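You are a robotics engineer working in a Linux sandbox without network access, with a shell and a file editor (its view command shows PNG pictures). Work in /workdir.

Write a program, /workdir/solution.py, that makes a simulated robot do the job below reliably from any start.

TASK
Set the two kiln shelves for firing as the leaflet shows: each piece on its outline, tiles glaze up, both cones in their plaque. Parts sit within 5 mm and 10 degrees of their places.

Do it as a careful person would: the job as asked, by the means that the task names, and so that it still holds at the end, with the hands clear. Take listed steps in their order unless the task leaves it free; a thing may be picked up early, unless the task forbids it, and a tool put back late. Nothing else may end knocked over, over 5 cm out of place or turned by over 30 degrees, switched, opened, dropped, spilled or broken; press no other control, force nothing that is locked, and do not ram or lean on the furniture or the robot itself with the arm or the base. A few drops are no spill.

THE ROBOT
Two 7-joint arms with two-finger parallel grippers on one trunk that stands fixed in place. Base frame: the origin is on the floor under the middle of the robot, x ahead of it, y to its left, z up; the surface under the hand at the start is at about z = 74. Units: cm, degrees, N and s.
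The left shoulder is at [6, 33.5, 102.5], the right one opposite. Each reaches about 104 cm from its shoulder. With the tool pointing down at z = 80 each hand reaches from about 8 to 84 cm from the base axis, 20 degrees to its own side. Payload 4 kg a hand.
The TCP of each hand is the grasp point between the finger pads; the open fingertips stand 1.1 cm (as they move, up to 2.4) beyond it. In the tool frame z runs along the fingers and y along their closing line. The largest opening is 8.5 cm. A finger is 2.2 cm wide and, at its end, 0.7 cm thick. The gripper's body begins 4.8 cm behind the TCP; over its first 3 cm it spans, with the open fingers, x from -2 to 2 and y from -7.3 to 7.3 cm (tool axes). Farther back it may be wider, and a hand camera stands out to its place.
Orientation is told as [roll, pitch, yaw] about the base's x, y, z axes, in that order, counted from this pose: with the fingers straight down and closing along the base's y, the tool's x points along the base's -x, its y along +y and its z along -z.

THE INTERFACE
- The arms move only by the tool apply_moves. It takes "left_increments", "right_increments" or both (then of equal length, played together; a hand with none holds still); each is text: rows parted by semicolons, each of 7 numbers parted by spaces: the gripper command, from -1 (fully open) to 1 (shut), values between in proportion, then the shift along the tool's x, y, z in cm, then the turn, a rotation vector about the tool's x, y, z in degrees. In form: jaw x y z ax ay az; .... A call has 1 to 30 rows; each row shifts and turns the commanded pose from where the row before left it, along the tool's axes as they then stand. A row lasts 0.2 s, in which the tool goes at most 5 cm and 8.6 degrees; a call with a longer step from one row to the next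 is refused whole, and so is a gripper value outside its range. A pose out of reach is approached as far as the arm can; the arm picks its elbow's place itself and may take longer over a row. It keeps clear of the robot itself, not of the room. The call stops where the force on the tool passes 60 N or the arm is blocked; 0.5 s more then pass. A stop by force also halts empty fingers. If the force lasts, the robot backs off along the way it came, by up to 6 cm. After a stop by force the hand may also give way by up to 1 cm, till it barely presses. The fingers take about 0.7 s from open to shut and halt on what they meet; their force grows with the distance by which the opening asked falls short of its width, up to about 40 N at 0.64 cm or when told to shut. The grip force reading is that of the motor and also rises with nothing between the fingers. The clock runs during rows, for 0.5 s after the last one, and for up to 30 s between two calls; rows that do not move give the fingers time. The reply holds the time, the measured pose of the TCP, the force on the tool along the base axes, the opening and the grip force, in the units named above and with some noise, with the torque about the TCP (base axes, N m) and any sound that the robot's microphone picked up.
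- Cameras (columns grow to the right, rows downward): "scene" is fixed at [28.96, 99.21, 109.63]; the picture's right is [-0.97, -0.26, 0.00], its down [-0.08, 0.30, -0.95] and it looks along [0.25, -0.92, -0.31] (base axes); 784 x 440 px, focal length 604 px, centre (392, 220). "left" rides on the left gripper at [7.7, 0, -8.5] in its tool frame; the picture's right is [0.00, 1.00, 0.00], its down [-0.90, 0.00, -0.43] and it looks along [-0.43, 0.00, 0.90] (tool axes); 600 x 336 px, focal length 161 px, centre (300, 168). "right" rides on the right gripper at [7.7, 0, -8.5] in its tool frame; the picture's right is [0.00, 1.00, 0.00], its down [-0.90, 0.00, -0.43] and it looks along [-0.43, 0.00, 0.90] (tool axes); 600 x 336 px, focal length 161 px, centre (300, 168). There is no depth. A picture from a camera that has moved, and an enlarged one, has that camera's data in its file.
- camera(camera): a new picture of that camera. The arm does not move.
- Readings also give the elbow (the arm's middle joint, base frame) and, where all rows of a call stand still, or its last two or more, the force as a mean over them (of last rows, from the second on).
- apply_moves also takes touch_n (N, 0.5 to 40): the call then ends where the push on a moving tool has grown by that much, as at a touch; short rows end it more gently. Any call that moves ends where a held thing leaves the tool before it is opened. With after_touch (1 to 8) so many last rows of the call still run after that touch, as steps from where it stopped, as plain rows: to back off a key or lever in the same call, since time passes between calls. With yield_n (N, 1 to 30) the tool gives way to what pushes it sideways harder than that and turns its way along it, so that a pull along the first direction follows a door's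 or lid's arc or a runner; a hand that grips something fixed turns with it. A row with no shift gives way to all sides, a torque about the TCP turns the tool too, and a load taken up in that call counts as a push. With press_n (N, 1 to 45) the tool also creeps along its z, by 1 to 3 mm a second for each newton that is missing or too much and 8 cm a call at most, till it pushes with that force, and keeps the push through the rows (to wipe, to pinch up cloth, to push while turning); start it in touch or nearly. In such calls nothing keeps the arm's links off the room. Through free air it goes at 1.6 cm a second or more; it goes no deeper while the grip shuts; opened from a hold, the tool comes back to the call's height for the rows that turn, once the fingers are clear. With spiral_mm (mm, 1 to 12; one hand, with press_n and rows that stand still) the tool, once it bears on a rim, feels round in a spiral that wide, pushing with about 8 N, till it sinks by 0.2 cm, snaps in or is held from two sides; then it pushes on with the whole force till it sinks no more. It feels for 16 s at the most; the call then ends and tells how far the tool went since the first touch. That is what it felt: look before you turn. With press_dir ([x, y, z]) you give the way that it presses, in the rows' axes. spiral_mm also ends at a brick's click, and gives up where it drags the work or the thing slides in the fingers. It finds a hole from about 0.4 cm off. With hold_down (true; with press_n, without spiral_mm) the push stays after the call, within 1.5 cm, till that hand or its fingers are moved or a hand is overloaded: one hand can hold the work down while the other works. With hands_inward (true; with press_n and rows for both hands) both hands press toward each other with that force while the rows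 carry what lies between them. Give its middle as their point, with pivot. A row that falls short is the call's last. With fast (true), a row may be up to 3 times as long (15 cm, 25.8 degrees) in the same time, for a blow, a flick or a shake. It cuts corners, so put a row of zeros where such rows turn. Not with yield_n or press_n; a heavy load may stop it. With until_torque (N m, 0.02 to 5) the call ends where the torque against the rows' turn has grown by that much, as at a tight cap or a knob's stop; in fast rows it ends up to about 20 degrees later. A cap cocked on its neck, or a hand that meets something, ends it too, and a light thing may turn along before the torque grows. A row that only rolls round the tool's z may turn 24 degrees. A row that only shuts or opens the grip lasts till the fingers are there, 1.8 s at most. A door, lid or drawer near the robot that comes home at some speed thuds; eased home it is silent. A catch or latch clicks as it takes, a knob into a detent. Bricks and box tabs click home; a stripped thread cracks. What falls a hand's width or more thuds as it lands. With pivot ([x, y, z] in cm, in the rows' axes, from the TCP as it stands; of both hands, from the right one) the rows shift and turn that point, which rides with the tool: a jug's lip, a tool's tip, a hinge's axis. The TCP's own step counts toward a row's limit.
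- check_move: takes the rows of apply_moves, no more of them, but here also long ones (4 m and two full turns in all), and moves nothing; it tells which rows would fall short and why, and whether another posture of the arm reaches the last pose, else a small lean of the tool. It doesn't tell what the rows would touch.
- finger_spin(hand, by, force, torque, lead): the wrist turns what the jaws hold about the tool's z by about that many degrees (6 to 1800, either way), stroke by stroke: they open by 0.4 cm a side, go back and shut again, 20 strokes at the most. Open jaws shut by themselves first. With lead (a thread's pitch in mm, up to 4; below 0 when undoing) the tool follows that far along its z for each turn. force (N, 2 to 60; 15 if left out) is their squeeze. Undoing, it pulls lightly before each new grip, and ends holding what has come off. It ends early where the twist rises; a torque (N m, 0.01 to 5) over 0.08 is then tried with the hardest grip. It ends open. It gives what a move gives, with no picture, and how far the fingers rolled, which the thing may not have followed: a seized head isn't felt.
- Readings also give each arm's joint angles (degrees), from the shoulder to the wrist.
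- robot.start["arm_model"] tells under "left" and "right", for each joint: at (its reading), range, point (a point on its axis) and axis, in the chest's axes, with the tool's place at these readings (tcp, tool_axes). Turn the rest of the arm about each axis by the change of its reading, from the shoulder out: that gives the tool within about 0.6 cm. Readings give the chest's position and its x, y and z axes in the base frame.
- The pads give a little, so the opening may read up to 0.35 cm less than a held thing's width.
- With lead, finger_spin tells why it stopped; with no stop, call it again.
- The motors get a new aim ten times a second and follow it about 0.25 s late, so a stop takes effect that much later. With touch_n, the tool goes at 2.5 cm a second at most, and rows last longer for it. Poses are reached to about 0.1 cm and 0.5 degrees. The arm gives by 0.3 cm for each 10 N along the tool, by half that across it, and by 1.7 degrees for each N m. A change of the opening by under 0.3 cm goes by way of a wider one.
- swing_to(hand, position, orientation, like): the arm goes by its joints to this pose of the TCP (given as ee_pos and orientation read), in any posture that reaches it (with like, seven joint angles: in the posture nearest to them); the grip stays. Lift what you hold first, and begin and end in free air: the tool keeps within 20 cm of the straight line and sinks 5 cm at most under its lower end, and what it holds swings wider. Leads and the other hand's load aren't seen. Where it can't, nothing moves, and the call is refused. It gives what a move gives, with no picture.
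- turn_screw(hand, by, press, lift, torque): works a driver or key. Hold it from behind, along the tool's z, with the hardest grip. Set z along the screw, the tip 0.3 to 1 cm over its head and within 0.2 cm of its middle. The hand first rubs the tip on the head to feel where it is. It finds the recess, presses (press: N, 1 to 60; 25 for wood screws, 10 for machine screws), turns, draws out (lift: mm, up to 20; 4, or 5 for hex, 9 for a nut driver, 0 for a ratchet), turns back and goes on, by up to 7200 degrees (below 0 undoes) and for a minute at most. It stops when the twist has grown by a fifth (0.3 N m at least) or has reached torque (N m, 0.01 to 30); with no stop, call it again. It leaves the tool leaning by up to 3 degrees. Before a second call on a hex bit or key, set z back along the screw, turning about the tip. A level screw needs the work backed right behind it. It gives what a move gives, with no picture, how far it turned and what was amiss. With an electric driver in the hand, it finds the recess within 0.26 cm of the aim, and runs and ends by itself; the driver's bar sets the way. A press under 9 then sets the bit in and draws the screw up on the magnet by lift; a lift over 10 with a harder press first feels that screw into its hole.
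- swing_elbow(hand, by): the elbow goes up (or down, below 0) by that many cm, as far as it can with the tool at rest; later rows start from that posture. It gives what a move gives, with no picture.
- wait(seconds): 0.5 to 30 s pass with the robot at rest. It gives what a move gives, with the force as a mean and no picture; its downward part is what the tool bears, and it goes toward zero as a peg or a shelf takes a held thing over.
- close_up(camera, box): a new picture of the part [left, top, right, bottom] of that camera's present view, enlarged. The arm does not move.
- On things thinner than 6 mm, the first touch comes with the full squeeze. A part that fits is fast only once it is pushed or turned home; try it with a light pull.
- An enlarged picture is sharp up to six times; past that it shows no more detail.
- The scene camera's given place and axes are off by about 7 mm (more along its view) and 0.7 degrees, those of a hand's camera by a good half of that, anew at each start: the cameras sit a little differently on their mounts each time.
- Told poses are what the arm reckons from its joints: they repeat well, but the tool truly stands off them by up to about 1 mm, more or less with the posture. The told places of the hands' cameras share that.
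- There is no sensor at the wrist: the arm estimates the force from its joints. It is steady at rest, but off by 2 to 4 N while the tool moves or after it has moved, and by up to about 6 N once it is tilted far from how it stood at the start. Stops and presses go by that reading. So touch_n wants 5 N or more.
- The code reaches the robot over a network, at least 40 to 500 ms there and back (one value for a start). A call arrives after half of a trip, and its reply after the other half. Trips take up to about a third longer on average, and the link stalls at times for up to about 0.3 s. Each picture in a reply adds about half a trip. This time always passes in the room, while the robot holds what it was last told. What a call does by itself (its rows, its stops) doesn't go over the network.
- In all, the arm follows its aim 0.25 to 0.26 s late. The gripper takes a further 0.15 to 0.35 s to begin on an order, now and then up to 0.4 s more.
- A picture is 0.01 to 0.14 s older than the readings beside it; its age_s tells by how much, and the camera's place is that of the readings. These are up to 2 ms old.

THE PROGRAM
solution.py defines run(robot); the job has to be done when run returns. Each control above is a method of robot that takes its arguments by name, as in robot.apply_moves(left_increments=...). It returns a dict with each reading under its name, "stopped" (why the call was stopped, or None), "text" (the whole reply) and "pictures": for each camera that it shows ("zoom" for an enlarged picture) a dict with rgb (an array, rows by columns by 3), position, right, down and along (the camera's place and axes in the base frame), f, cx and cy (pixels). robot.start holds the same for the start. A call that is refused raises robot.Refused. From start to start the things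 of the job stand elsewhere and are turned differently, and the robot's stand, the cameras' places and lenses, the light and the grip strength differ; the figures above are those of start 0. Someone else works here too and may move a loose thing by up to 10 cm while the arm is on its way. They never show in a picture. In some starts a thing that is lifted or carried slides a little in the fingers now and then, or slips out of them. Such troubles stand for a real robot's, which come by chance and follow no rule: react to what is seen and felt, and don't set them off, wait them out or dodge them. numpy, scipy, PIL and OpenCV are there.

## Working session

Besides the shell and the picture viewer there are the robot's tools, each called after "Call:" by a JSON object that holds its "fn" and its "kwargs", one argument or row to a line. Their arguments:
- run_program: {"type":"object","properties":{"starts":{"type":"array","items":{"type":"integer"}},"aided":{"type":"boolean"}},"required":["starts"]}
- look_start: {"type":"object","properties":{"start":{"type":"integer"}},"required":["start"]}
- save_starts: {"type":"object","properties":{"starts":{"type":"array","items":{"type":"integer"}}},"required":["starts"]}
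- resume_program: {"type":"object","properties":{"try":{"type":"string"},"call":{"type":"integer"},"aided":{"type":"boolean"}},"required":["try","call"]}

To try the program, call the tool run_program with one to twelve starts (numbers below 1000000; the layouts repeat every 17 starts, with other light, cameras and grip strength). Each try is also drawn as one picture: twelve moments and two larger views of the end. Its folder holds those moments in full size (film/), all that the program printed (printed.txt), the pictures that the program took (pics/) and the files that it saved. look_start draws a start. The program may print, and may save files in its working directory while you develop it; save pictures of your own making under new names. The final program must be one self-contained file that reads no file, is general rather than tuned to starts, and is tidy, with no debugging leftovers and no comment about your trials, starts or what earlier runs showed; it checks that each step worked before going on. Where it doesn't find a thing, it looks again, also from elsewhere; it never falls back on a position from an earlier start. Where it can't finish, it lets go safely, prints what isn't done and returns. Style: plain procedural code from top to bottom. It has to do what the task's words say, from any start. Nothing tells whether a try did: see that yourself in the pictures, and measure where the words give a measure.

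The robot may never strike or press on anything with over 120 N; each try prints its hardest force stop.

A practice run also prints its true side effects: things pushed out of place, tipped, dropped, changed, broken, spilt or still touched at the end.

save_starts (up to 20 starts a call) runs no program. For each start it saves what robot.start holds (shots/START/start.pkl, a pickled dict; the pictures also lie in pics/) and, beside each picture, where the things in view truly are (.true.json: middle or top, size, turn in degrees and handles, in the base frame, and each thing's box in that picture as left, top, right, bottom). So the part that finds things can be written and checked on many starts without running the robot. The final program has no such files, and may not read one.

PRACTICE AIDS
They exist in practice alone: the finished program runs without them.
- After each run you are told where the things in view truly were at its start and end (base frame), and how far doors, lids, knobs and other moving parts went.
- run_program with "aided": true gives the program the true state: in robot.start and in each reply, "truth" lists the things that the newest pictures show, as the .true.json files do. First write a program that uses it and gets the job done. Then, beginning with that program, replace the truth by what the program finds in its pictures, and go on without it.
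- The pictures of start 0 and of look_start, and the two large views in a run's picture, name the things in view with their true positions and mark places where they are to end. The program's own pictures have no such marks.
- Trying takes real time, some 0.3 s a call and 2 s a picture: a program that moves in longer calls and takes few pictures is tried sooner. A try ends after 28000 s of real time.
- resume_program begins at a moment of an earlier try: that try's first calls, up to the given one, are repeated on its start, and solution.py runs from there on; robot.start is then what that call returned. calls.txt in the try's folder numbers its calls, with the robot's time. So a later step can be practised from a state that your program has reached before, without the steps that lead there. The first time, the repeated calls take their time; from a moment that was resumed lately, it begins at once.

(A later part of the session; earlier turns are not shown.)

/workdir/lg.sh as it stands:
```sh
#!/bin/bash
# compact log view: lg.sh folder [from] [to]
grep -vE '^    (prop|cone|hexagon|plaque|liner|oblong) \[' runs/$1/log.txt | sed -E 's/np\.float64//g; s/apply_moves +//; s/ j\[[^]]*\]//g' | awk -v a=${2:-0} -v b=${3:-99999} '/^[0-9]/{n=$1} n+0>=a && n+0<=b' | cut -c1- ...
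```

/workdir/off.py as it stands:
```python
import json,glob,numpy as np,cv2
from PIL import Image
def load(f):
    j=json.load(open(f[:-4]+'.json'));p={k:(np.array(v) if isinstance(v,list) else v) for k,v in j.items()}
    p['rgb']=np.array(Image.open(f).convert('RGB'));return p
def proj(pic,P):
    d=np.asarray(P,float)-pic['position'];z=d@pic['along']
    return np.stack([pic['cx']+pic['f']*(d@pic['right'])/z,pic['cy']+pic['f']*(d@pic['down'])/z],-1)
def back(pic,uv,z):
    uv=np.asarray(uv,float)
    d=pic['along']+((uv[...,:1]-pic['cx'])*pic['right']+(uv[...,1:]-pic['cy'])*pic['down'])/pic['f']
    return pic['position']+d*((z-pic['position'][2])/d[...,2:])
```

```bash
cd /workdir && cat src/p5_find.py src/p6_plan.py
```

```text
# ---------------------------------------------------------------- finding things

def paint(view, corner_sets, grow=0):
    """The pixels covered by the convex hulls of these sets of corners."""
    mask = np.zeros(view["image"].shape[:2], np.uint8)
    back = inv(eye(view))
    for corners in corner_sets:
        local = carry(back, corners)
        ahead, behind = local[local[:, 2] > 0.5], local[local[:, 2] <= 0.5, None]
        if len(ahead):
            cuts = ahead + (behind - ahead) * (0.5 - ahead[:, 2:]) / (behind - ahead)[..., 2:]
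            local = np.vstack([ahead, cuts.reshape(-1, 3)])
            uv = view["centre"] + view["f"] * local[:, :2] / local[:, 2:]
            cv2.fillConvexPoly(mask, cv2.convexHull(np.int32(uv * 8)), 255, cv2.LINE_AA, 3)
    return cv2.dilate(mask, np.ones((2 * grow + 1,) * 2, np.uint8)) > 250


def cover(view, solids, grow=0):
    return paint(view, [s["corners"] for s in solids], grow)


def silhouette(view, kind, T, grow=0):
    return paint(view, [carry(T, corners) for corners in FORMS[kind]["painted"]], grow)


def shelves():
    return all_of("bottom shelf") + all_of("upper shelf")


def sort_colours(view):
    """Add to the view which pixels have each kind's colour, judged against the table's."""
    spots = np.array(list(product(range(30, 78, 2), range(-50, 51, 2), [TABLE["z"]])))
    spots = spots[in_sight(view, spots, solids_of(THINGS))]
    if len(spots) > 10:
        TABLE[view["hand"]] = np.median(sample(view["image"], project(view, spots)), axis=0)
    ratio = (view["image"] + 4) / (TABLE[view["hand"]] + 4)
    grey = ratio.mean(axis=2)
    red, blue, light = (ratio[..., 0] - ratio[..., 1]) / grey, (ratio[..., 2] - ratio[..., 1]) / grey, np.log(grey)
    hue, strength = np.degrees(np.arctan2(-blue, red)), np.hypot(red, blue)
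    lit = ratio.max(axis=2) > 0.4
    warm = lit & (strength > 0.24)
    pale = (light > 0.2) & (strength < 0.35) & (light + 2 * (red - blue) > 0.5)
    pink = (light > 0.1) & (strength < 0.3) & (red > 0.05) & (red + blue > -0.01)
    for shelf in shelves():
        top = paint(view, [shelf["solids"][0]["corners"][:4]], 2)
        bare = top & pale & ~cover(view, solids_of(t for t in THINGS if t["kind"] in PIECES))
        if bare.sum() > 50:
            pink &= ~top | (red + blue > np.median((red + blue)[bare]) + 0.045)
    masks = {"hexagon": pink, "prop": warm & (hue > 58) & (hue < 90), "cone": warm & (hue > 27) & (hue < 52),
             "plaque": warm & (hue > 10) & (hue < 30), "liner": lit & (blue > 0.2) & (red > 0.05),
             "oblong": (light > 0.1) & (red < -0.05) & (blue < -0.05), "pale": pale,
             "table": (strength < 0.15) & ~pale & (light > -0.9)}
    view["colours"] = {name: cv2.medianBlur(mask.astype(np.uint8), 3) > 0 for name, mask in masks.items()}
    view["blind"] = cover(view, view["hands"], 2)
    return view


def best_rectangle(views, z, length, width, angles, open_behind=False):
    """The pose of the pale rectangle that stands out best on the level z, and how well (up to 2)."""
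    xs, ys = np.arange(68 if open_behind else 20, 98, 0.5), np.arange(-65, 65, 0.5)
    grid = np.stack(np.meshgrid(xs, ys, [z], indexing="ij"), axis=-1)[:, :, 0]
    votes = [sample(np.float32((2 * v["colours"]["pale"] - 1) * ~v["blind"]), project(v, grid)) for v in views]
    plan = np.sum(votes, axis=0) / np.maximum(np.abs(votes).sum(axis=0), 1)
    offsets = np.dstack(np.mgrid[-50:51, -50:51]) * 0.5
    fits = []
    for angle in angles:
        u, v = offsets @ heading(angle)[:2], offsets @ heading(angle + 90)[:2]
        out = np.maximum(np.abs(u) - length / 2, np.abs(v) - width / 2)
        inside, around = (out < 0) & (out > -3), (out > 0) & (out < 2) & ~(open_behind & (u > length / 2))
        score = cv2.filter2D(plan, -1, inside / inside.sum() - around / around.sum(), borderType=cv2.BORDER_CONSTANT)
        i, k = np.unravel_index(score.argmax(), score.shape)
        fits.append((pose(xs[i], ys[k], z, angle), score[i, k]))
    return max(fits, key=lambda fit: fit[1])


def fit_shelf(views, kind, T, screens=()):
    """A shelf's pose near this one and on the same level, if its edges and outlines are there; else None."""
    fits = [refine([v], kind, T, screens, spread=(1, 1, 0.5, 0, 0, 10), reaches=WIDE_SEARCH) for v in views
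            if in_sight(v, carry(T, FORMS[kind]["points"])).mean() > 0.6]
    found, share = max(fits, key=lambda fit: fit[1], default=(T, 0))
    return moved(found, (T[2, 3] - found[2, 3]) * UP) if share > 0.45 else None


def find_shelf(views, kind, foot):
    """The pose of a shelf whose underside is at that level, or None."""
    length, width, height = FORMS[kind]["size"]
    return fit_shelf(views, kind, moved(best_rectangle(views, foot + height, length, width, range(0, 180, 3))[0], -height * UP))


def find_leaflet(views):
    T, score = best_rectangle(views, TABLE["z"] + 0.5, 2, 42, range(-12, 13, 3), open_behind=True)
    return T @ pose(-1, 0, -0.5) if score > 1.1 else None


def floor_at(point):
    """The level of what a piece would lie on here."""
    tops = [levels(s["solids"])[1] for s in shelves()
            if np.all(np.abs(carry(inv(s["T"]), point)[:2]) < np.array(FORMS[s["kind"]]["size"][:2]) / 2)]
    return max(tops, default=TABLE["z"])


def evidence(view, kind, floor, things):
    """+1 where the picture has this kind's colour, -1 where not, 0 where one of the things may be in the way."""
    tall = [t for t in things if levels(t["solids"])[1] > floor + 0.5]
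    alike = [t for t in tall if t["kind"] == kind or t["kind"] not in PIECES]
    sides = cover(view, solids_of(shelves()), 2) & ~paint(view, [s["solids"][0]["corners"][:4] for s in shelves()])
    unclear = view["blind"] | cover(view, solids_of(alike), 2) | sides
    return np.where(view["colours"][kind], 1, -1 * ~cover(view, solids_of(tall), 1)).astype(np.float32) * ~unclear


def agreement(view, kind, T, signs):
    """The share of a piece that is in plain view, and how much of that has its colour."""
    corners = project(view, carry(T, np.vstack(FORMS[kind]["painted"])))
    if np.any(corners < 0) or np.any(corners > view["image"].shape[1::-1]):
        return 0, 0
    inside = signs[silhouette(view, kind, T)]
    return np.mean(inside != 0), np.sum(inside > 0) / max(np.sum(inside != 0), 1)


def match(view, kind, T, signs):
    """Slide the silhouette over the evidence. Gives the best pose on the same level, and its score."""
    shadow = silhouette(view, kind, T).astype(np.uint8)
    x, y, w, h = cv2.boundingRect(shadow)
    if not w:
        return T, -np.inf
    pad = max(w, h) // 2
    window = signs[max(y - pad, 0):y + h + pad, max(x - pad, 0):x + w + pad]
    scores = cv2.matchTemplate(window, np.float32(shadow[y:y + h, x:x + w]), cv2.TM_CCORR)
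    _, score, _, corner = cv2.minMaxLoc(scores)
    middle = carry(T, np.vstack(FORMS[kind]["painted"]).mean(axis=0))
    shift = np.array(corner) - [min(x, pad), min(y, pad)]
    return moved(T, cast(view, project(view, middle) + shift, middle[2]) - middle), score


def fit_piece(view, kind, pixel, floor, signs, things):
    """The pose of a piece of this kind that shows at that pixel, or None."""
    form, fits = FORMS[kind], []
    for yaw in range(0, 360 // form["turns"], 12):
        T = pose(yaw=yaw)
        middle = carry(T, np.vstack(form["painted"]).mean(axis=0))
        fits.append(match(view, kind, moved(T, cast(view, pixel, floor + middle[2]) - middle), signs))
    fits.sort(key=lambda fit: -fit[1])
    screens = solids_of(t for t in things if levels(t["solids"])[1] > floor + 0.5)
    fits = [refine([view], kind, match(view, kind, T, signs)[0], screens) for T, _ in fits[:8 if kind == "cone" else 2]]
    T, share = max(fits, key=lambda fit: fit[1] + agreement(view, kind, fit[0], signs)[1])
    plain, coloured = agreement(view, kind, T, signs)
    body = cover(view, placed(T, form["solids"]), 2)
    around = cover(view, placed(T, form["solids"]), 5) & ~body & (signs != 0)
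    ground = view["colours"]["table" if floor == TABLE["z"] else "pale"] & (signs < 0)
    LOG.append((kind, T[:3, 3].round(1), np.round([plain, coloured, share, ground[around].mean() if around.any() else -1], 2)))
    if plain > 0.55 and coloured > 0.7 and share > 0.5 and ground[around].sum() > 0.5 * around.sum() \
            and abs(floor_at(T[:3, 3]) - floor) < 0.1:
        return T


LOG = []


def range_to(view, T):
    return norm(T[:3, 3] - eye(view)[:3, 3])


def doubt_pieces(view):
    """Mark the pieces that are not where they were; measure those that are nearer than before."""
    for piece in [t for t in THINGS if t["kind"] in PIECES and range_to(view, t["T"]) < 50]:
        signs = evidence(view, piece["kind"], levels(piece["solids"])[0], others(piece))
        plain, coloured = agreement(view, piece["kind"], piece["T"], signs)
        if plain > 0.5:
            piece["lost"] = coloured < 0.5
        if plain > 0.7 and not piece["lost"] and range_to(view, piece["T"]) < 0.8 * piece["range"]:
            measure(view, piece)


def doubt_shelves(view):
    """Mark a shelf that is in plain view but whose edges are not where they were."""
    for shelf in [s for s in shelves() if range_to(view, s["T"]) < 40]:
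        if in_sight(view, carry(shelf["T"], FORMS[shelf["kind"]]["points"]), screens_for(shelf)).mean() > 0.6:
            shelf["lost"] = fit_shelf([view], shelf["kind"], shelf["T"], screens_for(shelf)) is None
            LOG.append(("shelf lost", shelf["kind"])) if shelf["lost"] else 0


def find_pieces(view):
    """Add the pieces that the picture shows and that are not yet known."""
    for kind, floor in product(PIECES, [TABLE["z"]] + [levels(s["solids"])[1] for s in shelves()]):
        known = [t for t in THINGS if not t["lost"]]
        signs = evidence(view, kind, floor, known)
        _, _, sizes, middles = cv2.connectedComponentsWithStats(cv2.morphologyEx(
            np.uint8(signs > 0), cv2.MORPH_OPEN, np.ones((3, 3), np.uint8)))
        for area, pixel in zip(sizes[1:, 4], middles[1:]):
            T = pose(*cast(view, pixel, floor + 1) - UP)
            if area < 30 or range_to(view, T) > 55 or abs(T[1, 3]) > 68 or abs(floor_at(T[:3, 3]) - floor) > 0.1:
                continue
            if 0.3 < area / max(silhouette(view, kind, T).sum(), 1) < 3.5:
                T = fit_piece(view, kind, pixel, floor, signs, known)
                if T is not None:
                    lost = [t for t in all_of(kind) if t["lost"]]
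                    forget(*sorted(lost, key=lambda t: apart(t["T"], T)[0])[:1])
                    known.append(remember(kind, T, range=range_to(view, T)))
                    signs = evidence(view, kind, floor, known)


def screens_for(thing):
    return solids_of(t for t in others(thing) if not t["lost"] and levels(t["solids"])[1] > levels(thing["solids"])[0] + 0.5)


def measure(view, thing, screens=()):
    """Fit a known thing to its edges in this view. Tells whether they are there."""
    T, share = refine([view], thing["kind"], thing["T"], [*screens, *screens_for(thing)])
    LOG.append(("measure " + thing["kind"], T[:3, 3].round(2), np.round([*apart(T, thing["T"]), share], 2)))
    if share > 0.5:
        set_pose_with_load(thing, T)
        thing["range"] = range_to(view, T)
    return share > 0.5


def study(view):
    """Bring what is known up to date with this picture."""
    sort_colours(view)
    doubt_shelves(view)
    doubt_pieces(view)
    find_pieces(view)
    return view


# ---------------------------------------------------------------- choosing how to move a piece

HOVER = 6.5
APPROACH = 1.8
RELEASE = 0.6


@lru_cache(None)
def grips(kind):
    """The ways to hold a piece: the tool's pose in its frame, the width held, and a cost."""
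    form, found = FORMS[kind], []
    for (facing, width), pitch, offset in product(form["holds"], (0, 12, 22, 32, -12, -22, -32), form["slack"]):
        lean = np.sin(np.radians(pitch))
        tip = heading(facing) * (offset + 0.6 * lean) + (form["bite"] + 1.1 * abs(lean)) * UP
        cost = max(pitch / 8, -pitch / 5) + abs(offset) + 3 * (width - form["holds"][0][1])
        found.append({"G": tool_pose(*tip, facing, pitch) @ pose(z=-fingertip(width)), "width": width, "cost": cost})
    return found


def all_turns(kind, T):
    turns = FORMS[kind]["turns"]
    return [T @ pose(yaw=360 * k / turns) for k in range(turns)]


def crowding(gaps, things):
    """A cost for these gaps, and the loose pieces that would first have to be moved away."""
    blockers = [thing for thing, gap in zip(things, gaps) if gap < 0.3]
    if any(thing["kind"] not in PIECES or thing["seat"] is not None for thing in blockers):
        return np.inf, []
    return 8 * np.max(1 - gaps[gaps >= 0.3], initial=0) + 30 * len(blockers), blockers


def room_at(piece, T, grip, opening, arriving):
    """The crowding of the hand, opened by that much, at the piece's pose T; if arriving, of the piece too."""
    body = placed(T, FORMS[piece["kind"]]["solids"])
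    fingers = hand_at(T @ grip["G"], grip["width"] + opening)
    floor, lowest = levels(body)[0], levels(fingers)[0]
    if lowest < floor + 0.1:
        return np.inf, []
    things = [t for t in others(piece, *load_on(piece)) if levels(t["solids"])[1] > floor + 0.3
              and not (t["kind"] == SEATS[piece["kind"]][0] and levels(t["solids"])[1] < lowest and floor > t["T"][2, 3] + 0.2)]
    return crowding(gaps_to(fingers + body * arriving, things), things)


def arm_cost(hand, T):
    return (strain(hand, T) + strain(hand, moved(T, HOVER * UP))) / 2


def best_plan(pieces, goals):
    """The cheapest way for one hand to bring one of the pieces to one of the goals (pose, cost), or None."""
    kind, options = pieces[0]["kind"], []
    for (g, grip), hand in product(enumerate(grips(kind)), SIDE):
        puts = [(cost + arm_cost(hand, goal @ grip["G"]), k) for k, (goal, cost) in enumerate(goals)]
        for p, piece in enumerate(pieces):
            pick = piece["T"] @ grip["G"]
            way = apart(ARMS[hand]["aim"], moved(pick, HOVER * UP))
            cost = grip["cost"] + arm_cost(hand, pick) + min(way @ [0.3, 0.1], 2) + way[0] / 50
            options += [(cost + put + norm(goals[k][0][:3, 3] - pick[:3, 3]) / 20, hand, p, g, k) for put, k in puts]

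    @lru_cache(None)
    def picking(p, g):
        rooms = [(*room_at(pieces[p], pieces[p]["T"], grips(kind)[g], o, False), o) for o in (1.4, RELEASE)]
        return min(rooms, key=lambda room: room[0] - 2 * room[2])

    @lru_cache(None)
    def putting(p, g, k):
        return room_at(pieces[p], goals[k][0], grips(kind)[g], RELEASE, True)

    best, least = None, np.inf
    for cost, hand, p, g, k in sorted(options):
        if cost >= least:
            break
        (near, blockers, opening), (far, more) = picking(p, g), putting(p, g, k)
        if cost + near + far < least:
            least = cost + near + far
            best = {"hand": hand, "piece": pieces[p], "grip": grips(kind)[g], "opening": opening,
                    "goal": goals[k][0], "blockers": blockers + more, "cost": least,
                    "sites": [pieces[p]["T"][:3, 3], goals[k][0][:3, 3]]}
    return best


def free_spots(piece, shunned=()):
    """Goals on the bare table that both hands reach, away from the shunned points."""
    radius = norm(np.vstack(FORMS[piece["kind"]]["painted"])[:, :2], axis=1).max()
    spots = np.array(list(product(range(34, 72, 3), range(-42, 43, 3), [TABLE["z"] + 0.5])))
    gaps = np.min([(spots @ s["planes"][:, :3].T + s["planes"][:, 3]).max(axis=1)
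                   for thing in others(piece) for s in thing["bulk"]], axis=0) - radius
    costs = np.maximum(0, 7 - gaps) * 1.5 + np.maximum(0, np.max([norm(spots - shoulder(h), axis=1) for h in SIDE], axis=0) - 68) / 3
    costs += np.where(gaps > 2, 0, np.inf)
    for point in shunned:
        costs += np.maximum(0, 20 - norm((spots - point)[:, :2], axis=1)) * 2
    goals = []
    while len(goals) < 48 and costs.min() < np.inf:
        spot = spots[costs.argmin()]
        goals += [(pose(*spot[:2], TABLE["z"], yaw), costs.min()) for yaw in range(0, 360, 30)]
        costs[norm(spots - spot, axis=1) < 12] = np.inf
    return goals


def rakes(kind):
    """The ways to set fingertips down behind a side of a flat piece: the tool's pose, the gap, the way to pull."""
    for (a, b), pitch, camera in product(ring(FORMS[kind]["foot"]), (5, 18, 30, 42), (1, -1)):
        side, gap, (cos, sin, _) = bearing(a + b), np.clip(norm(b - a) / 2 - 1, 0.3, 4), heading(pitch)
        tip = (a + b) / 2 + heading(side) * (0.7 + 0.75 * sin / cos + 1.1 * cos) + (0.25 + 1.1 * sin) * UP
        yield tool_pose(*tip, side + 90 - 90 * camera, camera * pitch) @ pose(z=-fingertip(gap)), gap, side + 180


def plan_rake(piece):
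    """How to draw a flat piece that no hand can grip to where one can, or None."""
    kind, things, plans = piece["kind"], others(piece), []

    @lru_cache(None)
    def gripping(*pull):
        T = moved(piece["T"], pull)
        return min(min(arm_cost(hand, T @ grip["G"]) for hand in SIDE) + room_at(piece, T, grip, RELEASE, False)[0]
                   + grip["cost"] for grip in grips(kind) if grip["cost"] < 3)

    for (G, gap, way), hand in product(rakes(kind), SIDE) if "foot" in FORMS[kind] else ():
        start = piece["T"] @ G
        for swerve, length in product((0, 20, -20), (3, 6, 9, 13)) if arm_cost(hand, start) < np.inf else ():
            pull = piece["T"][:3, :3] @ heading(way + swerve) * length
            cost = arm_cost(hand, start) + arm_cost(hand, moved(start, pull)) + gripping(*pull) + length / 2 + abs(swerve) / 10
            if cost < np.inf and abs(floor_at(piece["T"][:3, 3] + pull) - piece["T"][2, 3]) < 0.3:
                swept = [solid(s["corners"], s["corners"] + pull) for s in hand_at(start, gap) + piece["solids"]]
                above = [t for t in things if levels(t["solids"])[1] > piece["T"][2, 3] + 0.3]
                near, blockers = crowding(gaps_to(swept, above), above)
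                plans.append({"hand": hand, "start": start, "gap": gap, "pull": pull, "blockers": blockers,
                              "cost": cost + near, "sites": [start[:3, 3], start[:3, 3] + pull]})
    return min((plan for plan in plans if plan["cost"] < np.inf), key=lambda plan: plan["cost"], default=None)
```

```bash
cd /workdir && cat src/p8_shelf.py src/p9_run.py dev.py offl.py
```

```text
# ---------------------------------------------------------------- the upper shelf, pressed between both hands

STANDOFF = 0.7
SQUEEZE = 1.3
SHELF_LIFT = 3.2


def shelf_holds():
    """The ways to set parted fingers against a side of the shelf. Leaning, they reach a little under it."""
    length, width, _ = FORMS["upper shelf"]["size"]
    fingers = [(5, 0, 1.9), (5, 0, 1.2), (2.5, 0, 1.9), (2.5, 0, 1.2), *product([4], (9, -9), [1.7]), *product([2.5], (19, -19), [1.6])]
    for side, lean, camera, (gap, roll, depth) in product((0, 90, 180, 270), (12, 7, 2), (1, -1), fingers):
        edge = heading(side) * (width if side % 180 else length) / 2
        G = tool_pose(*edge, side + 90 + 90 * camera, camera * lean) @ pose(roll=roll)
        cost = (12 - lean) / 2 + (camera < 0) + 4 * (1.9 - depth) + (5 - gap) + abs(roll) / 8 + 2 * bool(side % 180)
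        yield {"side": side, "camera": camera, "gap": gap, "cost": cost,
               "G": G @ pose(-1.1 * camera, 0, depth - fingertip(gap))}


def held_at(S, hold, inward=0.0):
    return S @ moved(hold["G"], -inward * heading(hold["side"]))


def glide(A, B, rows):
    step = untwist(inv(A) @ B)
    return [A @ twist(step * s * s * (3 - 2 * s)) for s in np.arange(1, rows + 1) / rows]


def shelf_stops(start, goal):
    high = goal[2, 3] + SHELF_LIFT
    return [start, moved(start, (high - start[2, 3]) * UP), moved(goal, SHELF_LIFT * UP), goal]


def arm_line(hand, T):
    wrist, elbow = raised_elbow(hand, T)
    joints = [shoulder(hand), elbow, wrist, T[:3, 3] - 12 * T[:3, 2]]
    return np.vstack([np.linspace(a, b, 10) for a, b in zip(joints, joints[1:])])


def hand_options(hand, route, things):
    """The holds with which this hand can follow the shelf along the route."""
    for hold in shelf_holds():
        poses = [held_at(S, hold) for S in route]
        cost = hold["cost"] + max(strain(hand, T) for T in poses)
        if cost < np.inf:
            spots = [*poses[::3], poses[-1], *(held_at(S, hold, -STANDOFF) for S in (route[0], route[-1]))]
            near, blockers = crowding(gaps_to([s for T in spots for s in hand_at(T, hold["gap"])], things), things)
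            if near < np.inf:
                yield {**hold, "cost": cost + near, "blockers": blockers, "arm": np.array([arm_line(hand, T) for T in poses])}


def plan_shelf(shelf, refused):
    """The cheapest goal and pair of holds by which both hands can carry the shelf onto the props, or None."""
    plans = []
    for g, goal in enumerate(seat_poses("upper shelf", 0)):
        stops = shelf_stops(shelf["T"], goal)
        route = [*stops[:2], *glide(*stops[1:3], 8), goal]
        plans += [{"goal": goal, "left": a, "right": b, "cost": a["cost"] + b["cost"],
                   "blockers": a["blockers"] + b["blockers"],
                   "name": (g, a["side"], a["camera"], b["camera"])}
                  for a, b in product(*(hand_options(hand, route, others(shelf)) for hand in SIDE))
                  if abs(a["side"] - b["side"]) == 180]
    best, least = None, np.inf
    for plan in sorted(plans, key=lambda p: p["cost"]):
        if plan["cost"] >= least:
            break
        between = norm(plan["left"]["arm"][:, :, None] - plan["right"]["arm"][:, None], axis=3).min()
        cost = plan["cost"] + 2 * max(0, 18 - between) + 10 * refused.count(plan["name"])
        if between > 11 and cost < least and distances(*(hand_at(plan[h]["G"], plan[h]["gap"]) for h in SIDE)).min() > 2:
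            sites = [held_at(S, plan[hand])[:3, 3] for S in (shelf["T"], plan["goal"]) for hand in SIDE]
            best, least = {**plan, "sites": sites, "between": between}, cost
    return best


def go_both(robot, goals, rows=5):
    return play(robot, {hand: glide(ARMS[hand]["aim"], T, rows) + [T] for hand, T in goals.items()})


def shelf_paths(stops):
    """Both hands' rows for taking what is between them through these poses."""
    path = [S for A, B in zip(stops, stops[1:]) for S in glide(A, B, int(np.clip(apart(A, B) @ [0.7, 0.2], 8, 45)))]
    return {hand: [S @ inv(stops[0]) @ arm["aim"] for S in path] for hand, arm in ARMS.items()}


def see_shelf(robot, shelf):
    """Look at the shelf with both hands. Tells whether it is about where it was thought to be."""
    views = [look(robot, hand) for hand in SIDE]
    T, share = refine(views, "upper shelf", shelf["T"], spread=(1, 1, 0.5, 2, 2, 3), reaches=WIDE_SEARCH)
    LOG.append(("see shelf", untwist(inv(shelf["T"]) @ T).round(2), round(share, 2)))
    if share > 0.5:
        set_pose(shelf, T)
    return share > 0.5


def move_shelf(robot, shelf, aim):
    """Take the held shelf to that pose. Tells whether the arms got there."""
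    held = inv(ARMS["left"]["aim"]) @ shelf["T"]
    arrived = play(robot, shelf_paths([shelf["T"], aim]))
    set_pose(shelf, ARMS["left"]["aim"] @ held)
    return arrived


def open_hands(robot, plan, shelf):
    """Ease the pressure on both sides alike, so that the shelf stays put, then step away and up."""
    go_both(robot, {hand: arm["at"] for hand, arm in ARMS.items()})
    go_both(robot, {hand: moved(arm["aim"], STANDOFF * shelf["T"][:3, :3] @ heading(plan[hand]["side"]))
                    for hand, arm in ARMS.items()})
    go_both(robot, {hand: moved(arm["aim"], HOVER * UP) for hand, arm in ARMS.items()})


def reach_shelf(robot, shelf, plan):
    """Bring both hands over their holds. Tells whether the shelf and the room round it are still as planned."""
    before = shelf["T"]
    for hand in SIDE:
        park(robot, hand)
    for hand in sorted(SIDE, key=lambda h: -held_at(before, plan[h])[0, 3]):
        lift_elbow(robot, hand)
        if not travel(robot, hand, moved(held_at(before, plan[hand], -STANDOFF), (HOVER + 1) * UP), plan[hand]["gap"]):
            return False
    for hand in SIDE:
        study(look(robot, hand))
    shelf["lost"] = not see_shelf(robot, shelf)
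    beside = [s for hand in SIDE for s in hand_at(held_at(shelf["T"], plan[hand], -STANDOFF), plan[hand]["gap"])]
    return not any(s["lost"] for s in shelves()) and gaps_to(beside, others(shelf)).min() > 0.15


def press_shelf(robot, shelf, plan):
    """Lower both hands beside the shelf and press on it. Tells whether it is held and the arms can carry it."""
    for hand in SIDE:
        beside = held_at(shelf["T"], plan[hand], -STANDOFF)
        over = moved(beside, HOVER * UP)
        if not go(robot, hand, over, over, beside, beside, touch_n=10):
            return False
    go_both(robot, {hand: held_at(shelf["T"], plan[hand], SQUEEZE) for hand in SIDE}, 8)
    pressure = np.mean([ARMS[hand]["force"] @ shelf["T"][:3, :3] @ heading(plan[hand]["side"]) for hand in SIDE])
    paths = shelf_paths(shelf_stops(shelf["T"], plan["goal"]))
    report = robot.check_move(**{hand + "_increments": rows_text(hand, path[::-3][::-1]) for hand, path in paths.items()})
    LOG.append(("pressure", pressure, report["text"]))
    return pressure > 10 and "every row is in reach" in report["text"]


def carry_shelf(robot, shelf, plan):
    """Carry the held shelf onto the props, looking at it on the way. If it does not follow, take it back."""
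    stops = shelf_stops(shelf["T"], plan["goal"])
    for k, aim in enumerate([stops[1], stops[2], moved(stops[3], UP)]):
        if not (move_shelf(robot, shelf, aim) and see_shelf(robot, shelf) and np.all(apart(shelf["T"], aim) < (1.5, 8))):
            for back in stops[k::-1]:
                move_shelf(robot, shelf, back)
            return
    move_shelf(robot, shelf, moved(stops[3], -0.3 * UP))
    set_pose(shelf, stops[3])


def set_upper_shelf(robot):
    """Get the upper shelf onto the props. Tells whether it sits right."""
    shelf, refused = the("upper shelf"), []
    for _ in range(10):
        plan = shelves_in_place(robot) and plan_shelf(shelf, refused)
        if not plan:
            return False
        if plan["blockers"]:
            refused += [] if clear_way(robot, plan) else [plan["name"]]
            continue
        if reach_shelf(robot, shelf, plan):
            if press_shelf(robot, shelf, plan):
                carry_shelf(robot, shelf, plan)
            open_hands(robot, plan, shelf)
            shelf["lost"] = not see_shelf(robot, shelf)
            if not shelf["lost"] and sits(shelf, 0, 0.3, 2):
                set_pose(shelf, pose(*shelf["T"][:2, 3], plan["goal"][2, 3], bearing(shelf["T"][:, 0])))
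                shelf["seat"] = 0
                return True
        refused.append(plan["name"])
    return False


# ---------------------------------------------------------------- the job

def load_shelf(robot, name, steps):
    """Seat the kinds of pieces step by step, until a last look finds them all in place."""
    kinds, shifts = [kind for step in steps for kind in step], [8, -8, 0, 8]
    for _ in range(4 * len(seats_of(kinds)) + 20):
        if not shelves_in_place(robot):
            break
        step = next((step for step in steps if empty_seats(step)), None)
        if not step:
            inspect(robot, the(name), kinds)
            if not empty_seats(kinds):
                return True
        elif not fill_next(robot, step):
            if not shifts:
                break
            search(robot, step, shifts.pop(0))
    return False


def run(robot):
    take_readings(robot.start)
    for hand, arm in ARMS.items():
        arm["aim"] = arm["at"]
        arm["first view"] = make_view(hand, robot.start["pictures"][hand])
    done = (survey(robot) and load_shelf(robot, "bottom shelf", [["hexagon"], ["prop"]]) and set_upper_shelf(robot)
            and load_shelf(robot, "upper shelf", [["plaque"], ["liner", "oblong"], ["cone"]]))
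    for hand in SIDE:
        park(robot, hand)
    missing = ", ".join(kind for kind, _ in empty_seats(SEATS))
    print("Both shelves are set." if done else f"Not done. Not in place: {missing}.")


# ================= development wrapper
import pickle, time, traceback, copy
_out = open('log.txt', 'w')
def _p(*a):
    print(*a, file=_out); _out.flush()
class _Log:
    def append(self, x): _p('   ', *x)
LOG = _Log()
_N = [0]
class _Robot:
    def __init__(s, r): s.r = r; s.start = r.start; s.Refused = r.Refused
    def __getattr__(s, k):
        def f(**kw):
            _N[0] += 1
            if k in ('camera', 'close_up'):
                pickle.dump(dict(ARMS={h: {q: v for q, v in a.items() if q != 'first view'} for h, a in ARMS.items()}, TABLE=TABLE, hand=kw['camera'],
                                 THINGS=[{q: v for q, v in t.items() if q not in ('solids', 'bulk')} for t in THINGS]), open('st%03d.pkl' % _N[0], 'wb'))
            r = getattr(s.r, k)(**kw)
            extra = [l for l in r['text'].split('\n') if not l.startswith(('left_', 'right_', 'chest', 'clock')) and 'allow' not in l] if k not in ('camera', 'close_up') else ''
            hs = [h for h in SIDE if h + '_increments' in kw and k == 'apply_moves']
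            _p(_N[0], k, kw.get('camera', ''), r.get('clock', ''), *['%s n%d %s %s gap %.2f F%s j%s' % (h, kw[h + '_increments'].count(';') + 1, r[h + '_ee_pos'], r[h + '_orientation'], r[h + '_finger_gap'], r[h + '_contact_force'], [round(q) for q in r[h + '_joint angles']]) for h in hs], r['stopped'] or '', extra or '')
            if r.get('truth'): pickle.dump(r['truth'], open('tr%03d.pkl' % _N[0], 'wb'))
            return r
        return f
_print = print
def print(*a, **k):
    _print(*a, **k)
    if 'file' not in k: _print('>>>', *a, file=_out)
def _show():
    _p('THINGS', '; '.join('%s %s %d%s%s' % (t['kind'], t['T'][:3, 3].round(1), bearing(t['T'][:, 0]), ' LOST' * bool(t['lost']), '' if t['seat'] is None else ' s%d' % t['seat']) for t in THINGS))
def _trace(name, after=None):
    g = globals()[name]
    def f(*a, **k):
        t = time.process_time(); r = g(*a, **k)
        if after: after(r, a, time.process_time() - t)
        return r
    globals()[name] = f
_trace('best_plan', lambda r, a, t: _p('  plan %.2fs' % t, a[0][0]['kind'], len(a[0]), r and (r['hand'], r['piece']['T'][:3, 3].round(1).tolist(), tool_numbers(r['grip']['G']).round(1).tolist(), r['opening'], r['goal'][:3, 3].round(1).tolist(), round(r['cost'], 1), [b['kind'] for b in r['blockers']])))
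_trace('survey', lambda r, a, t: (_show(), _p('mounts', [untwist(m['mount']).round(2) for m in ARMS.values()], TABLE)))
_trace('plan_shelf', lambda r, a, t: _p('  shelf plan %.2fs' % t, r and (r['name'], round(r['cost'], 1), round(r['between'], 1), [(r[h]['side'], r[h]['gap'], tool_numbers(r[h]['G']).round(1).tolist(), [b['kind'] for b in r[h]['blockers']]) for h in SIDE])))
_trace('plan_rake', lambda r, a, t: _p('  rake plan %.2fs' % t, r and (r['hand'], tool_numbers(r['start']).round(1).tolist(), r['pull'].round(1).tolist(), round(r['cost'], 1), [b['kind'] for b in r['blockers']])))
_trace('load_shelf', lambda r, a, t: _show())
_run = run
def run(robot):
    t = time.time()
    try: _run(_Robot(robot))
    finally:
        _show(); _p('real', time.time() - t, 'cpu', time.process_time())
def _resume(robot, folder, n):
    s = pickle.load(open(f'/workdir/runs/{folder}/st{n:03d}.pkl', 'rb')); TABLE.update(s['TABLE'])
    for h in SIDE:
        ARMS[h].update(s['ARMS'][h]); ARMS[h]['first view'] = {'hand': h, 'f': s.get('f', {}).get(h, 161), 'centre': np.array([299.5, 167.5]), 'image': np.zeros((336, 600, 3))}
    for t in s['THINGS']: remember(t.pop('kind'), t.pop('T'), **t)
import glob,json,pickle,sys,time
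exec(''.join(open(f).read() for f in sorted(glob.glob('/workdir/src/p*.py'))))
from off import load
from PIL import Image
def fview(f,hand=None,gap=8.5,pic=None):
    p=pic or load(f);hand=hand or ('left' if 'left' in f else 'right')
    T=np.eye(4);T[:3]=np.c_[Rotation.from_matrix(np.c_[p['right'],p['down'],p['along']]).as_matrix(),p['position']]
    for h,a in ARMS.items(): a['at']=T@inv(CAMERA) if h==hand else pose(0,SIDE[h]*200,200);a['gap']=gap
    v=make_view(hand,p);v['rgb']=p['rgb'];return v
COL={'hexagon':(255,120,200),'prop':(255,255,0),'cone':(255,128,0),'plaque':(160,40,20),'liner':(140,60,255),'oblong':(0,220,0)}
def draw(v,things=None,scale=1.5,masks=False):
    im=(v['rgb'] if 'rgb' in v else v['image'].astype(np.uint8)).copy()
    if masks:
        im//=3
        im[v['colours']['table']]=(40,40,90);im[v['colours']['pale']]=(200,200,200)
        for k,c in COL.items(): im[v['colours'][k]]=c
    im=cv2.resize(im,None,fx=scale,fy=scale,interpolation=cv2.INTER_NEAREST if masks else cv2.INTER_CUBIC)
    for t in (THINGS if things is None else things):
        f=FORMS[t['kind']];T=t['T']
        P=carry(T,f['points']) if len(f['points']) else carry(T,dots(ring(f['solids'][0]['corners'][:4]),0.5)[0])
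        if len(f['points']): P=P[~hidden(eye(v)[:3,3],P,placed(T,f['solids']),-0.02)]
        P=P[in_sight(v,P)]
        for p in project(v,P): cv2.circle(im,tuple((((p+.5)*scale-.5)*16).astype(int)),10,(0,255,255) if t.get('lost') else (255,0,0),-1,cv2.LINE_AA,4)
    return im
def sheet(ims,cols=2,out='my/m.png'):
    ims=list(ims)+[np.zeros_like(ims[0])]*(-len(ims)%cols)
    Image.fromarray(np.vstack([np.hstack(ims[i:i+cols]) for i in range(0,len(ims),cols)])).save(out)
def show():
    for t in THINGS: print(t['kind'],t['T'][:3,3].round(1),round(bearing(t['T'][:,0])),'LOST' if t.get('lost') else '',end='; ')
    print()
def state(d,n):
    s=pickle.load(open(f'{d}/st{n:03d}.pkl','rb'));THINGS.clear();TABLE.update(s['TABLE'])
    for h in SIDE: ARMS[h].update(s['ARMS'][h])
    for t in s['THINGS']: remember(t.pop('kind'),t.pop('T'),**t)
    f=[q for q in sorted(glob.glob(f'{d}/pics/*.png')) if '/000_' not in q][sorted(glob.glob(f'{d}/st*.pkl')).index(f'{d}/st{n:03d}.pkl')-len(glob.glob(f'{d}/st*.pkl'))];p=load(f);v=make_view(s['hand'],p);v['rgb']=p['rgb'];return v
def crop(v,things,P,w=150,size=600,masks=False):
    k=size/w;im=draw(v,things,k,masks);u,r=(project(v,np.array(P))*k).astype(int)
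    im=np.pad(im,((size,size),(size,size),(0,0)));h=size//2
    return im[r+size-h:r+size+h,u+size-h:u+size+h]
def load_pose(arm,kind):
    c=arm['load'][0]['corners'];f=FORMS[kind]['solids'][0]['corners'];k=min(len(c),len(f));c=c[:k];f=f[:k]
    R=Rotation.align_vectors(c-c.mean(0),f-f.mean(0))[0].as_matrix();Gi=np.eye(4);Gi[:3,:3]=R;Gi[:3,3]=c.mean(0)-R@f.mean(0)
    return arm['at']@Gi
def dots8(segments,spacing):
    P=[a+(b-a)*(k+1)/9 for a,b in segments for k in range(8)];W=[(b-a)/norm(b-a) for a,b in segments for k in range(8)]
    return np.array(P).reshape(-1,3),np.array(W).reshape(-1,3)
def pfit(items,fn,p0,sp,reaches=(.25,.2,.12,.1,.08),ps=(.2,.2,.03,3)):
    """items: (view,T,screens); every view gets its own small offset"""
    global dots
    old=dots;dots=dots8
    p0=np.array(p0,float);n=len(p0);x=np.zeros(n+4*len(items))
    P=lambda y,i:items[i][1]@pose(*y[n+4*i:n+4*i+4])
    for reach in reaches:
        f=fn(*(p0+x[:n]));found=[find_edges(it[0],f,P(x,i),reach,it[2]) for i,it in enumerate(items)]
        w=np.concatenate([e['weight'] for e in found if e])
        def res(y):
            f=fn(*(p0+y[:n]));return np.concatenate([misses([{**e,'points':f['points'][e['seen']]}],P(y,i)) for i,e in enumerate(found) if e])
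        x=solve(res,w,x,list(sp)+list(ps)*len(items),reach/2)
    r=res(x);print(fn.__name__,(p0+x[:n]).round(3),'med',np.median(abs(r[w>.5])).round(3),'\n',x[n:].reshape(-1,4).round(2).tolist())
    dots=old
def topview(extra=(),title='',k=4):
    im=np.full((100*k,130*k,3),255,np.uint8);px=lambda c:np.int32(np.c_[(65-c[:,1])*k,(100-c[:,0])*k])
    for t in THINGS:
        for s in t['solids']: cv2.polylines(im,[cv2.convexHull(px(s['corners']))],True,{**COL,'prop':(160,160,0)}.get(t['kind'],(0,0,0)),1,cv2.LINE_AA)
    for s in extra: cv2.polylines(im,[cv2.convexHull(px(s['corners']))],True,(0,0,255),1,cv2.LINE_AA)
    for h in SIDE: cv2.circle(im,tuple(px(shoulder(h)[None])[0]),5,(0,0,0))
    cv2.putText(im,title,(10,25),0,.8,(0,0,0));im[-1]=0;im[:,-1]=0;return im
```

```bash
cd /workdir && ./lg.sh 016_start1 25 110 200
```

```text
25 close_up left   
26 45.1 left n17 [50.66, 16.8, 95.16] [0.0, 11.7, -99.7] gap 8.53 F[1.6, -0.1, -0.9]  
27 close_up left   
28 49.2 left n15 [34.06, 58.03, 98.02] [0.2, -0.1, 179.9] gap 8.53 F[1.0, -0.6, -0.3]  
29 swing_elbow  50.9  
30 54.9 right n16 [52.31, -6.55, 91.67] [-0.2, 12.3, 110.2] gap 8.53 F[1.3, 1.0, -2.1]  
31 close_up right   
32 59.0 right n17 [47.5, -14.0, 92.91] [-0.1, 20.0, -155.0] gap 8.53 F[0.2, 0.4, -1.7]  
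33 close_up right   
34 61.1 right n7 [51.7, -12.0, 88.35] [0.1, -0.2, -155.0] gap 8.53 F[2.0, 1.8, -1.5]  
35 close_up right   
36 65.3 right n17 [56.28, -15.17, 91.7] [0.3, 12.1, -59.8] gap 8.53 F[3.3, 0.2, -1.0]  
37 close_up right   
    measure liner [70.86 47.24 73.97] [0.32 0.03 0.86]
    measure hexagon [ 44.54 -51.29  73.97] [0.32 0.72 0.87]
    measure hexagon [ 82.99 -44.87  73.97] [0.09 0.29 0.91]
    measure hexagon [ 68.08 -38.69  73.97] [0.08 0.78 1.  ]
    measure hexagon [ 62.29 -48.99  73.97] [0.14 0.62 1.  ]
    measure hexagon [ 51.15 -41.94  73.97] [0.15 0.42 1.  ]
THINGS bottom shelf [ 53.9 -11.   74. ] 53; leaflet [80.  0. 74.] 0; upper shelf [51.5 22.1 77.3] 115; stand [51.5 22.1 73.8] 115; plaque [31.6 36.4 74. ] 43; prop [76.  -8.4 74. ] 90; prop [70.8 22.6
mounts [array([-0.43, -0.13,  0.45,  0.14, -0.05, -0.12]), array([-0.22, -0.34, -0.35, -0.51,  0.44, -0.04])] {'z': (73.97249268674726), 'left': array([76.920395, 79.574005, 79.042404], dtype=float32)
  plan 0.11s hexagon 8 ('right', [59.1, -36.4, 74.0], [0.0, 0.0, 2.3, -60.0, -0.0, 0.0], 1.4, [51.2, -9.1, 76.2], (3.9), [])
  plan 0.11s hexagon 8 ('right', [59.1, -36.4, 74.0], [0.0, 0.0, 2.3, -60.0, -0.0, 0.0], 1.4, [51.2, -9.1, 76.2], (3.9), [])
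38 swing_elbow  68.2  
39 74.2 right n24 [59.11, -36.41, 82.84] [0.1, 0.0, 158.5] gap 6.53 F[1.4, 1.1, -1.6]  
40 camera right   
    measure hexagon [ 58.98 -36.42  73.97] [0.16 0.32 0.97]
    measure hexagon [ 44.64 -51.22  73.97] [0.12 0.97 0.49]
    measure hexagon [ 68.09 -38.62  73.97] [0.07 0.34 1.  ]
    measure hexagon [ 62.3  -48.97  73.97] [0.02 0.1  0.9 ]
41 close_up right   
    measure hexagon [ 59.   -36.43  73.97] [0.02 0.02 0.95]
  plan 0.04s hexagon 1 ('right', [59.0, -36.4, 74.0], [0.0, 0.0, 2.3, -60.0, -0.0, 0.0], 1.4, [51.2, -9.1, 76.2], (1.5), [])
42 78.4 right n6 [59.0, -36.39, 76.33] [0.1, 0.0, 158.5] gap 6.53 F[0.7, 1.0, -1.6]  
43 80.0 right n3 [59.01, -36.39, 76.36] [0.1, 0.0, 158.5] gap 5.12 F[0.9, 0.8, -1.1]  
44 83.6 right n15 [51.11, -9.09, 80.34] [0.1, 0.2, -126.3] gap 5.12 F[2.1, -1.2, -1.2]  
45 close_up right   
    in hand hexagon [-0.45 -0.02  0.42 -1.52  0.92 -0.88] 1.0
46 camera right   
    measure bottom shelf [ 53.88 -11.    73.97] [0.05 0.01 1.  ]
47 85.1 right n2 [51.51, -8.71, 80.68] [-1.3, -0.9, -126.8] gap 5.12 F[1.2, -1.3, -3.4]  
48 close_up right   
    in hand hexagon [ 0.02  0.01 -0.01 -0.08 -0.08 -0.32] 0.88
49 camera right   
    measure bottom shelf [ 53.9  -11.02  73.97] [0.02 0.04 1.  ]
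50 86.4 right n2 [51.51, -8.79, 80.09] [-1.8, -0.9, -127.3] gap 5.12 F[1.3, -2.6, -2.9]  
51 88.0 right n5 [51.56, -8.7, 78.86] [-1.3, -0.9, -127.3] gap 5.12 F[1.5, -1.4, -1.6]  
    lowered to [ 0.02  0.02 -0.04]
52 89.4 right n3 [51.56, -8.7, 78.87] [-1.3, -0.9, -127.3] gap 5.72 F[1.8, -1.0, -1.7]  
53 90.6 right n3 [51.55, -8.69, 85.48] [-1.3, -0.9, -127.3] gap 5.72 F[0.5, 1.3, -2.4]  
54 camera right   
    measure hexagon [51.37 -8.66 76.17] [0.42 1.04 0.51]
55 close_up right   
    measure hexagon [51.41 -8.62 76.17] [0.06 1.54 0.93]
    measure bottom shelf [ 53.89 -10.97  73.97] [0.05 0.05 0.99]
    seat hexagon 0 [0.43 0.45]
  plan 0.04s hexagon 1 ('right', [51.4, -8.6, 76.2], [0.0, 0.0, 2.3, -60.0, -0.0, 0.0], 1.4, [51.2, -9.0, 76.2], (0.5), [])
  plan 0.04s hexagon 1 ('right', [51.4, -8.6, 76.2], [0.0, 0.0, 2.3, -60.0, -0.0, 0.0], 1.4, [51.2, -9.0, 76.2], (0.5), [])
56 93.1 right n5 [51.4, -8.62, 85.02] [-0.3, -0.1, -126.5] gap 6.47 F[1.3, 0.7, -2.1]  
57 camera right   
58 close_up right   
    measure hexagon [51.42 -8.67 76.17] [0.05 0.15 0.91]
  plan 0.04s hexagon 1 ('right', [51.4, -8.7, 76.2], [0.0, 0.0, 2.3, -60.0, -0.0, 0.0], 1.4, [51.2, -9.0, 76.2], (0.2), [])
59 97.3 right n6 [51.38, -8.67, 78.47] [-0.3, -0.1, -126.5] gap 6.53 F[0.9, -0.4, -2.0]  
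60 98.9 right n3 [51.42, -8.71, 78.52] [0.1, -0.1, -126.5] gap 5.12 F[0.3, -0.6, -1.5]  
61 100.5 right n5 [51.19, -8.98, 80.3] [0.1, -0.1, -126.5] gap 5.12 F[2.3, -0.2, -3.2]  
62 close_up right   
    in hand hexagon [-0.38 -0.03  0.42 -1.64  0.52 -0.48] 1.0
63 camera right   
    measure bottom shelf [ 53.87 -10.98  73.97] [0.02 0.02 0.98]
64 102.0 right n2 [51.48, -8.71, 80.75] [-1.4, -0.2, -126.5] gap 5.12 F[0.7, 0.0, -2.7]  
65 close_up right   
    in hand hexagon [ 0.01  0.01 -0.   -0.09 -0.03 -0.59] 0.92
66 camera right   
    measure bottom shelf [ 53.89 -11.01  73.97] [0.03 0.   0.97]
67 103.3 right n2 [51.58, -8.75, 80.13] [-1.7, -0.7, -127.4] gap 5.12 F[2.1, 0.6, -2.0]  
68 104.9 right n5 [51.42, -8.78, 78.89] [-1.7, -0.2, -127.4] gap 5.12 F[2.3, 1.5, -4.1]  
    lowered to [-0.08 -0.   -0.01]
69 106.5 right n3 [51.42, -8.78, 78.89] [-1.7, -0.2, -127.4] gap 5.72 F[2.3, 1.6, -3.6]  
70 107.7 right n3 [51.44, -8.81, 85.37] [-1.7, -0.2, -127.4] gap 5.72 F[1.6, 0.4, -2.1]  
71 camera right   
    measure hexagon [51.29 -8.73 76.17] [0.33 0.65 0.65]
72 close_up right   
    measure hexagon [51.41 -8.69 76.17] [0.13 1.96 0.85]
    measure bottom shelf [ 53.9  -11.01  73.97] [0.   0.05 1.  ]
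    seat hexagon 0 [0.4  2.66]
  plan 0.04s hexagon 1 ('right', [51.4, -8.7, 76.2], [0.0, 0.0, 2.3, -60.0, -0.0, 0.0], 1.4, [51.2, -9.0, 76.2], (0.7), [])
  plan 0.04s hexagon 1 ('right', [51.4, -8.7, 76.2], [0.0, 0.0, 2.3, -60.0, -0.0, 0.0], 1.4, [51.2, -9.0, 76.2], (0.7), [])
73 110.1 right n5 [51.36, -8.68, 85.0] [0.1, -0.1, -123.3] gap 6.53 F[2.2, 1.4, -1.7]  
74 camera right   
75 close_up right   
    measure hexagon [51.5  -8.66 76.17] [0.09 2.79 0.97]
  plan 0.04s hexagon 1 ('right', [51.5, -8.7, 76.2], [0.0, 0.0, 2.3, -60.0, -0.0, 0.0], 1.4, [51.2, -9.0, 76.2], (0.5), [])
76 114.3 right n6 [51.43, -8.69, 78.46] [0.0, -0.1, -126.2] gap 6.53 F[2.1, 1.3, -0.8]  
77 115.9 right n3 [51.48, -8.65, 78.5] [0.1, -0.1, -126.2] gap 5.12 F[1.3, 1.6, -0.8]  
78 117.5 right n5 [51.26, -9.03, 80.26] [0.0, -0.1, -126.2] gap 5.12 F[0.9, 0.9, -1.2]  
79 close_up right   
    in hand hexagon [-0.37  0.01  0.14 -1.08  2.27 -0.17] 1.0
80 camera right   
    measure bottom shelf [ 53.89 -11.02  73.97] [0.01 0.05 1.  ]
81 118.9 right n2 [51.45, -8.71, 79.83] [-1.1, -2.2, -126.6] gap 5.12 F[1.6, 0.6, 0.0]  
82 120.5 right n5 [51.55, -8.66, 78.6] [-1.1, -2.2, -126.1] gap 5.12 F[1.2, 0.0, -1.0]  
    lowered to [ 0.06  0.04 -0.02]
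83 122.0 right n3 [51.55, -8.66, 78.61] [-1.1, -2.2, -126.1] gap 5.72 F[1.3, -0.2, -0.9]  
84 123.1 right n3 [51.54, -8.68, 85.21] [-1.1, -2.1, -126.1] gap 5.72 F[0.7, 0.6, -1.5]  
85 camera right   
    measure hexagon [51.37 -8.86 76.17] [0.25 0.43 0.76]
86 close_up right   
    measure hexagon [51.44 -8.74 76.17] [0.15 0.12 0.94]
    measure bottom shelf [ 53.88 -11.02  73.97] [0.01 0.02 0.99]
    seat hexagon 0 [0.4  0.33]
  plan 0.04s hexagon 1 ('right', [51.4, -8.7, 76.2], [0.0, 0.0, 2.3, -60.0, -0.0, 0.0], 1.4, [51.2, -9.0, 76.2], (0.5), [])
  plan 0.04s hexagon 1 ('right', [51.4, -8.7, 76.2], [0.0, 0.0, 2.3, -60.0, -0.0, 0.0], 1.4, [51.2, -9.0, 76.2], (0.5), [])
87 125.6 right n5 [51.45, -8.76, 84.98] [-0.2, -0.1, -126.1] gap 6.53 F[2.2, 0.8, -2.1]  
88 camera right   
89 close_up right   
    measure hexagon [51.46 -8.72 76.17] [0.02 0.15 0.98]
  plan 0.04s hexagon 1 ('right', [51.5, -8.7, 76.2], [0.0, 0.0, 2.3, -60.0, -0.0, 0.0], 1.4, [51.2, -9.0, 76.2], (0.2), [])
90 129.8 right n6 [51.45, -8.77, 78.44] [-0.3, -0.1, -126.1] gap 6.53 F[1.4, -0.1, -0.8]  
91 131.4 right n3 [51.46, -8.77, 78.48] [-0.3, -0.1, -126.1] gap 5.12 F[1.4, 0.0, -0.4]  
92 133.0 right n5 [51.17, -9.01, 80.26] [0.2, -0.1, -126.1] gap 5.12 F[1.8, -0.6, -1.4]  
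93 close_up right   
    in hand hexagon [-0.29  0.01  0.14 -1.38  2.47 -0.35] 1.0
94 camera right   
    measure bottom shelf [ 53.87 -11.01  73.97] [0.02 0.   0.99]
95 134.4 right n2 [51.47, -8.82, 79.83] [-1.4, -2.5, -126.6] gap 5.12 F[0.6, 1.5, -1.8]  
96 136.1 right n5 [51.44, -8.66, 78.6] [-1.4, -2.5, -126.6] gap 5.12 F[0.1, -0.6, -1.1]  
    lowered to [-0.    0.09 -0.01]
97 137.6 right n3 [51.43, -8.67, 78.6] [-1.4, -2.5, -126.6] gap 5.72 F[0.1, -0.5, -1.0]  
98 138.8 right n3 [51.48, -8.69, 85.18] [-1.3, -2.4, -126.6] gap 5.72 F[2.6, 1.2, -0.7]  
99 camera right   
    measure hexagon [51.27 -8.75 76.17] [0.3  0.69 0.82]
100 close_up right   
    measure hexagon [51.37 -8.68 76.17] [0.12 0.93 1.  ]
    measure bottom shelf [ 53.88 -10.98  73.97] [0.03 0.02 1.  ]
    seat hexagon 0 [0.37 0.22]
  plan 0.04s hexagon 1 ('right', [51.4, -8.7, 76.2], [0.0, 0.0, 2.3, -60.0, -0.0, 0.0], 1.4, [51.2, -9.0, 76.2], (0.5), [])
  plan 0.04s hexagon 1 ('right', [51.4, -8.7, 76.2], [0.0, 0.0, 2.3, -60.0, -0.0, 0.0], 1.4, [51.2, -9.0, 76.2], (0.5), [])
101 141.3 right n5 [51.37, -8.67, 85.04] [0.1, 0.2, -126.2] gap 6.53 F[1.8, 0.6, -0.2]  
102 camera right   
103 close_up right   
    measure hexagon [51.4  -8.71 76.17] [0.03 0.04 1.  ]
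  plan 0.04s hexagon 1 ('right', [51.4, -8.7, 76.2], [0.0, 0.0, 2.3, -60.0, -0.0, 0.0], 1.4, [51.2, -9.0, 76.2], (0.2), [])
104 145.6 right n6 [51.38, -8.71, 78.46] [0.1, 0.1, -126.2] gap 6.53 F[2.0, -0.1, 0.1]  
105 147.2 right n3 [51.38, -8.71, 78.48] [0.1, 0.1, -126.7] gap 5.07 F[1.6, 0.2, 0.2]  
106 148.8 right n5 [51.21, -8.95, 80.26] [0.1, 0.1, -126.2] gap 5.07 F[2.5, 1.0, -1.2]  
107 close_up right   
    in hand hexagon [-0.29  0.01  0.13 -1.15  2.58 -0.62] 1.0
108 camera right   
    measure bottom shelf [ 53.89 -11.01  73.97] [0.03 0.02 0.97]
109 150.2 right n2 [51.36, -8.79, 79.77] [-1.0, -2.6, -126.7] gap 5.07 F[2.7, 0.0, -1.0]  
110 151.8 right n5 [51.53, -8.68, 78.63] [-1.0, -2.5, -126.7] gap 5.07 F[2.2, 0.3, -0.9]  
    lowered to [0.07 0.07 0.02]
```

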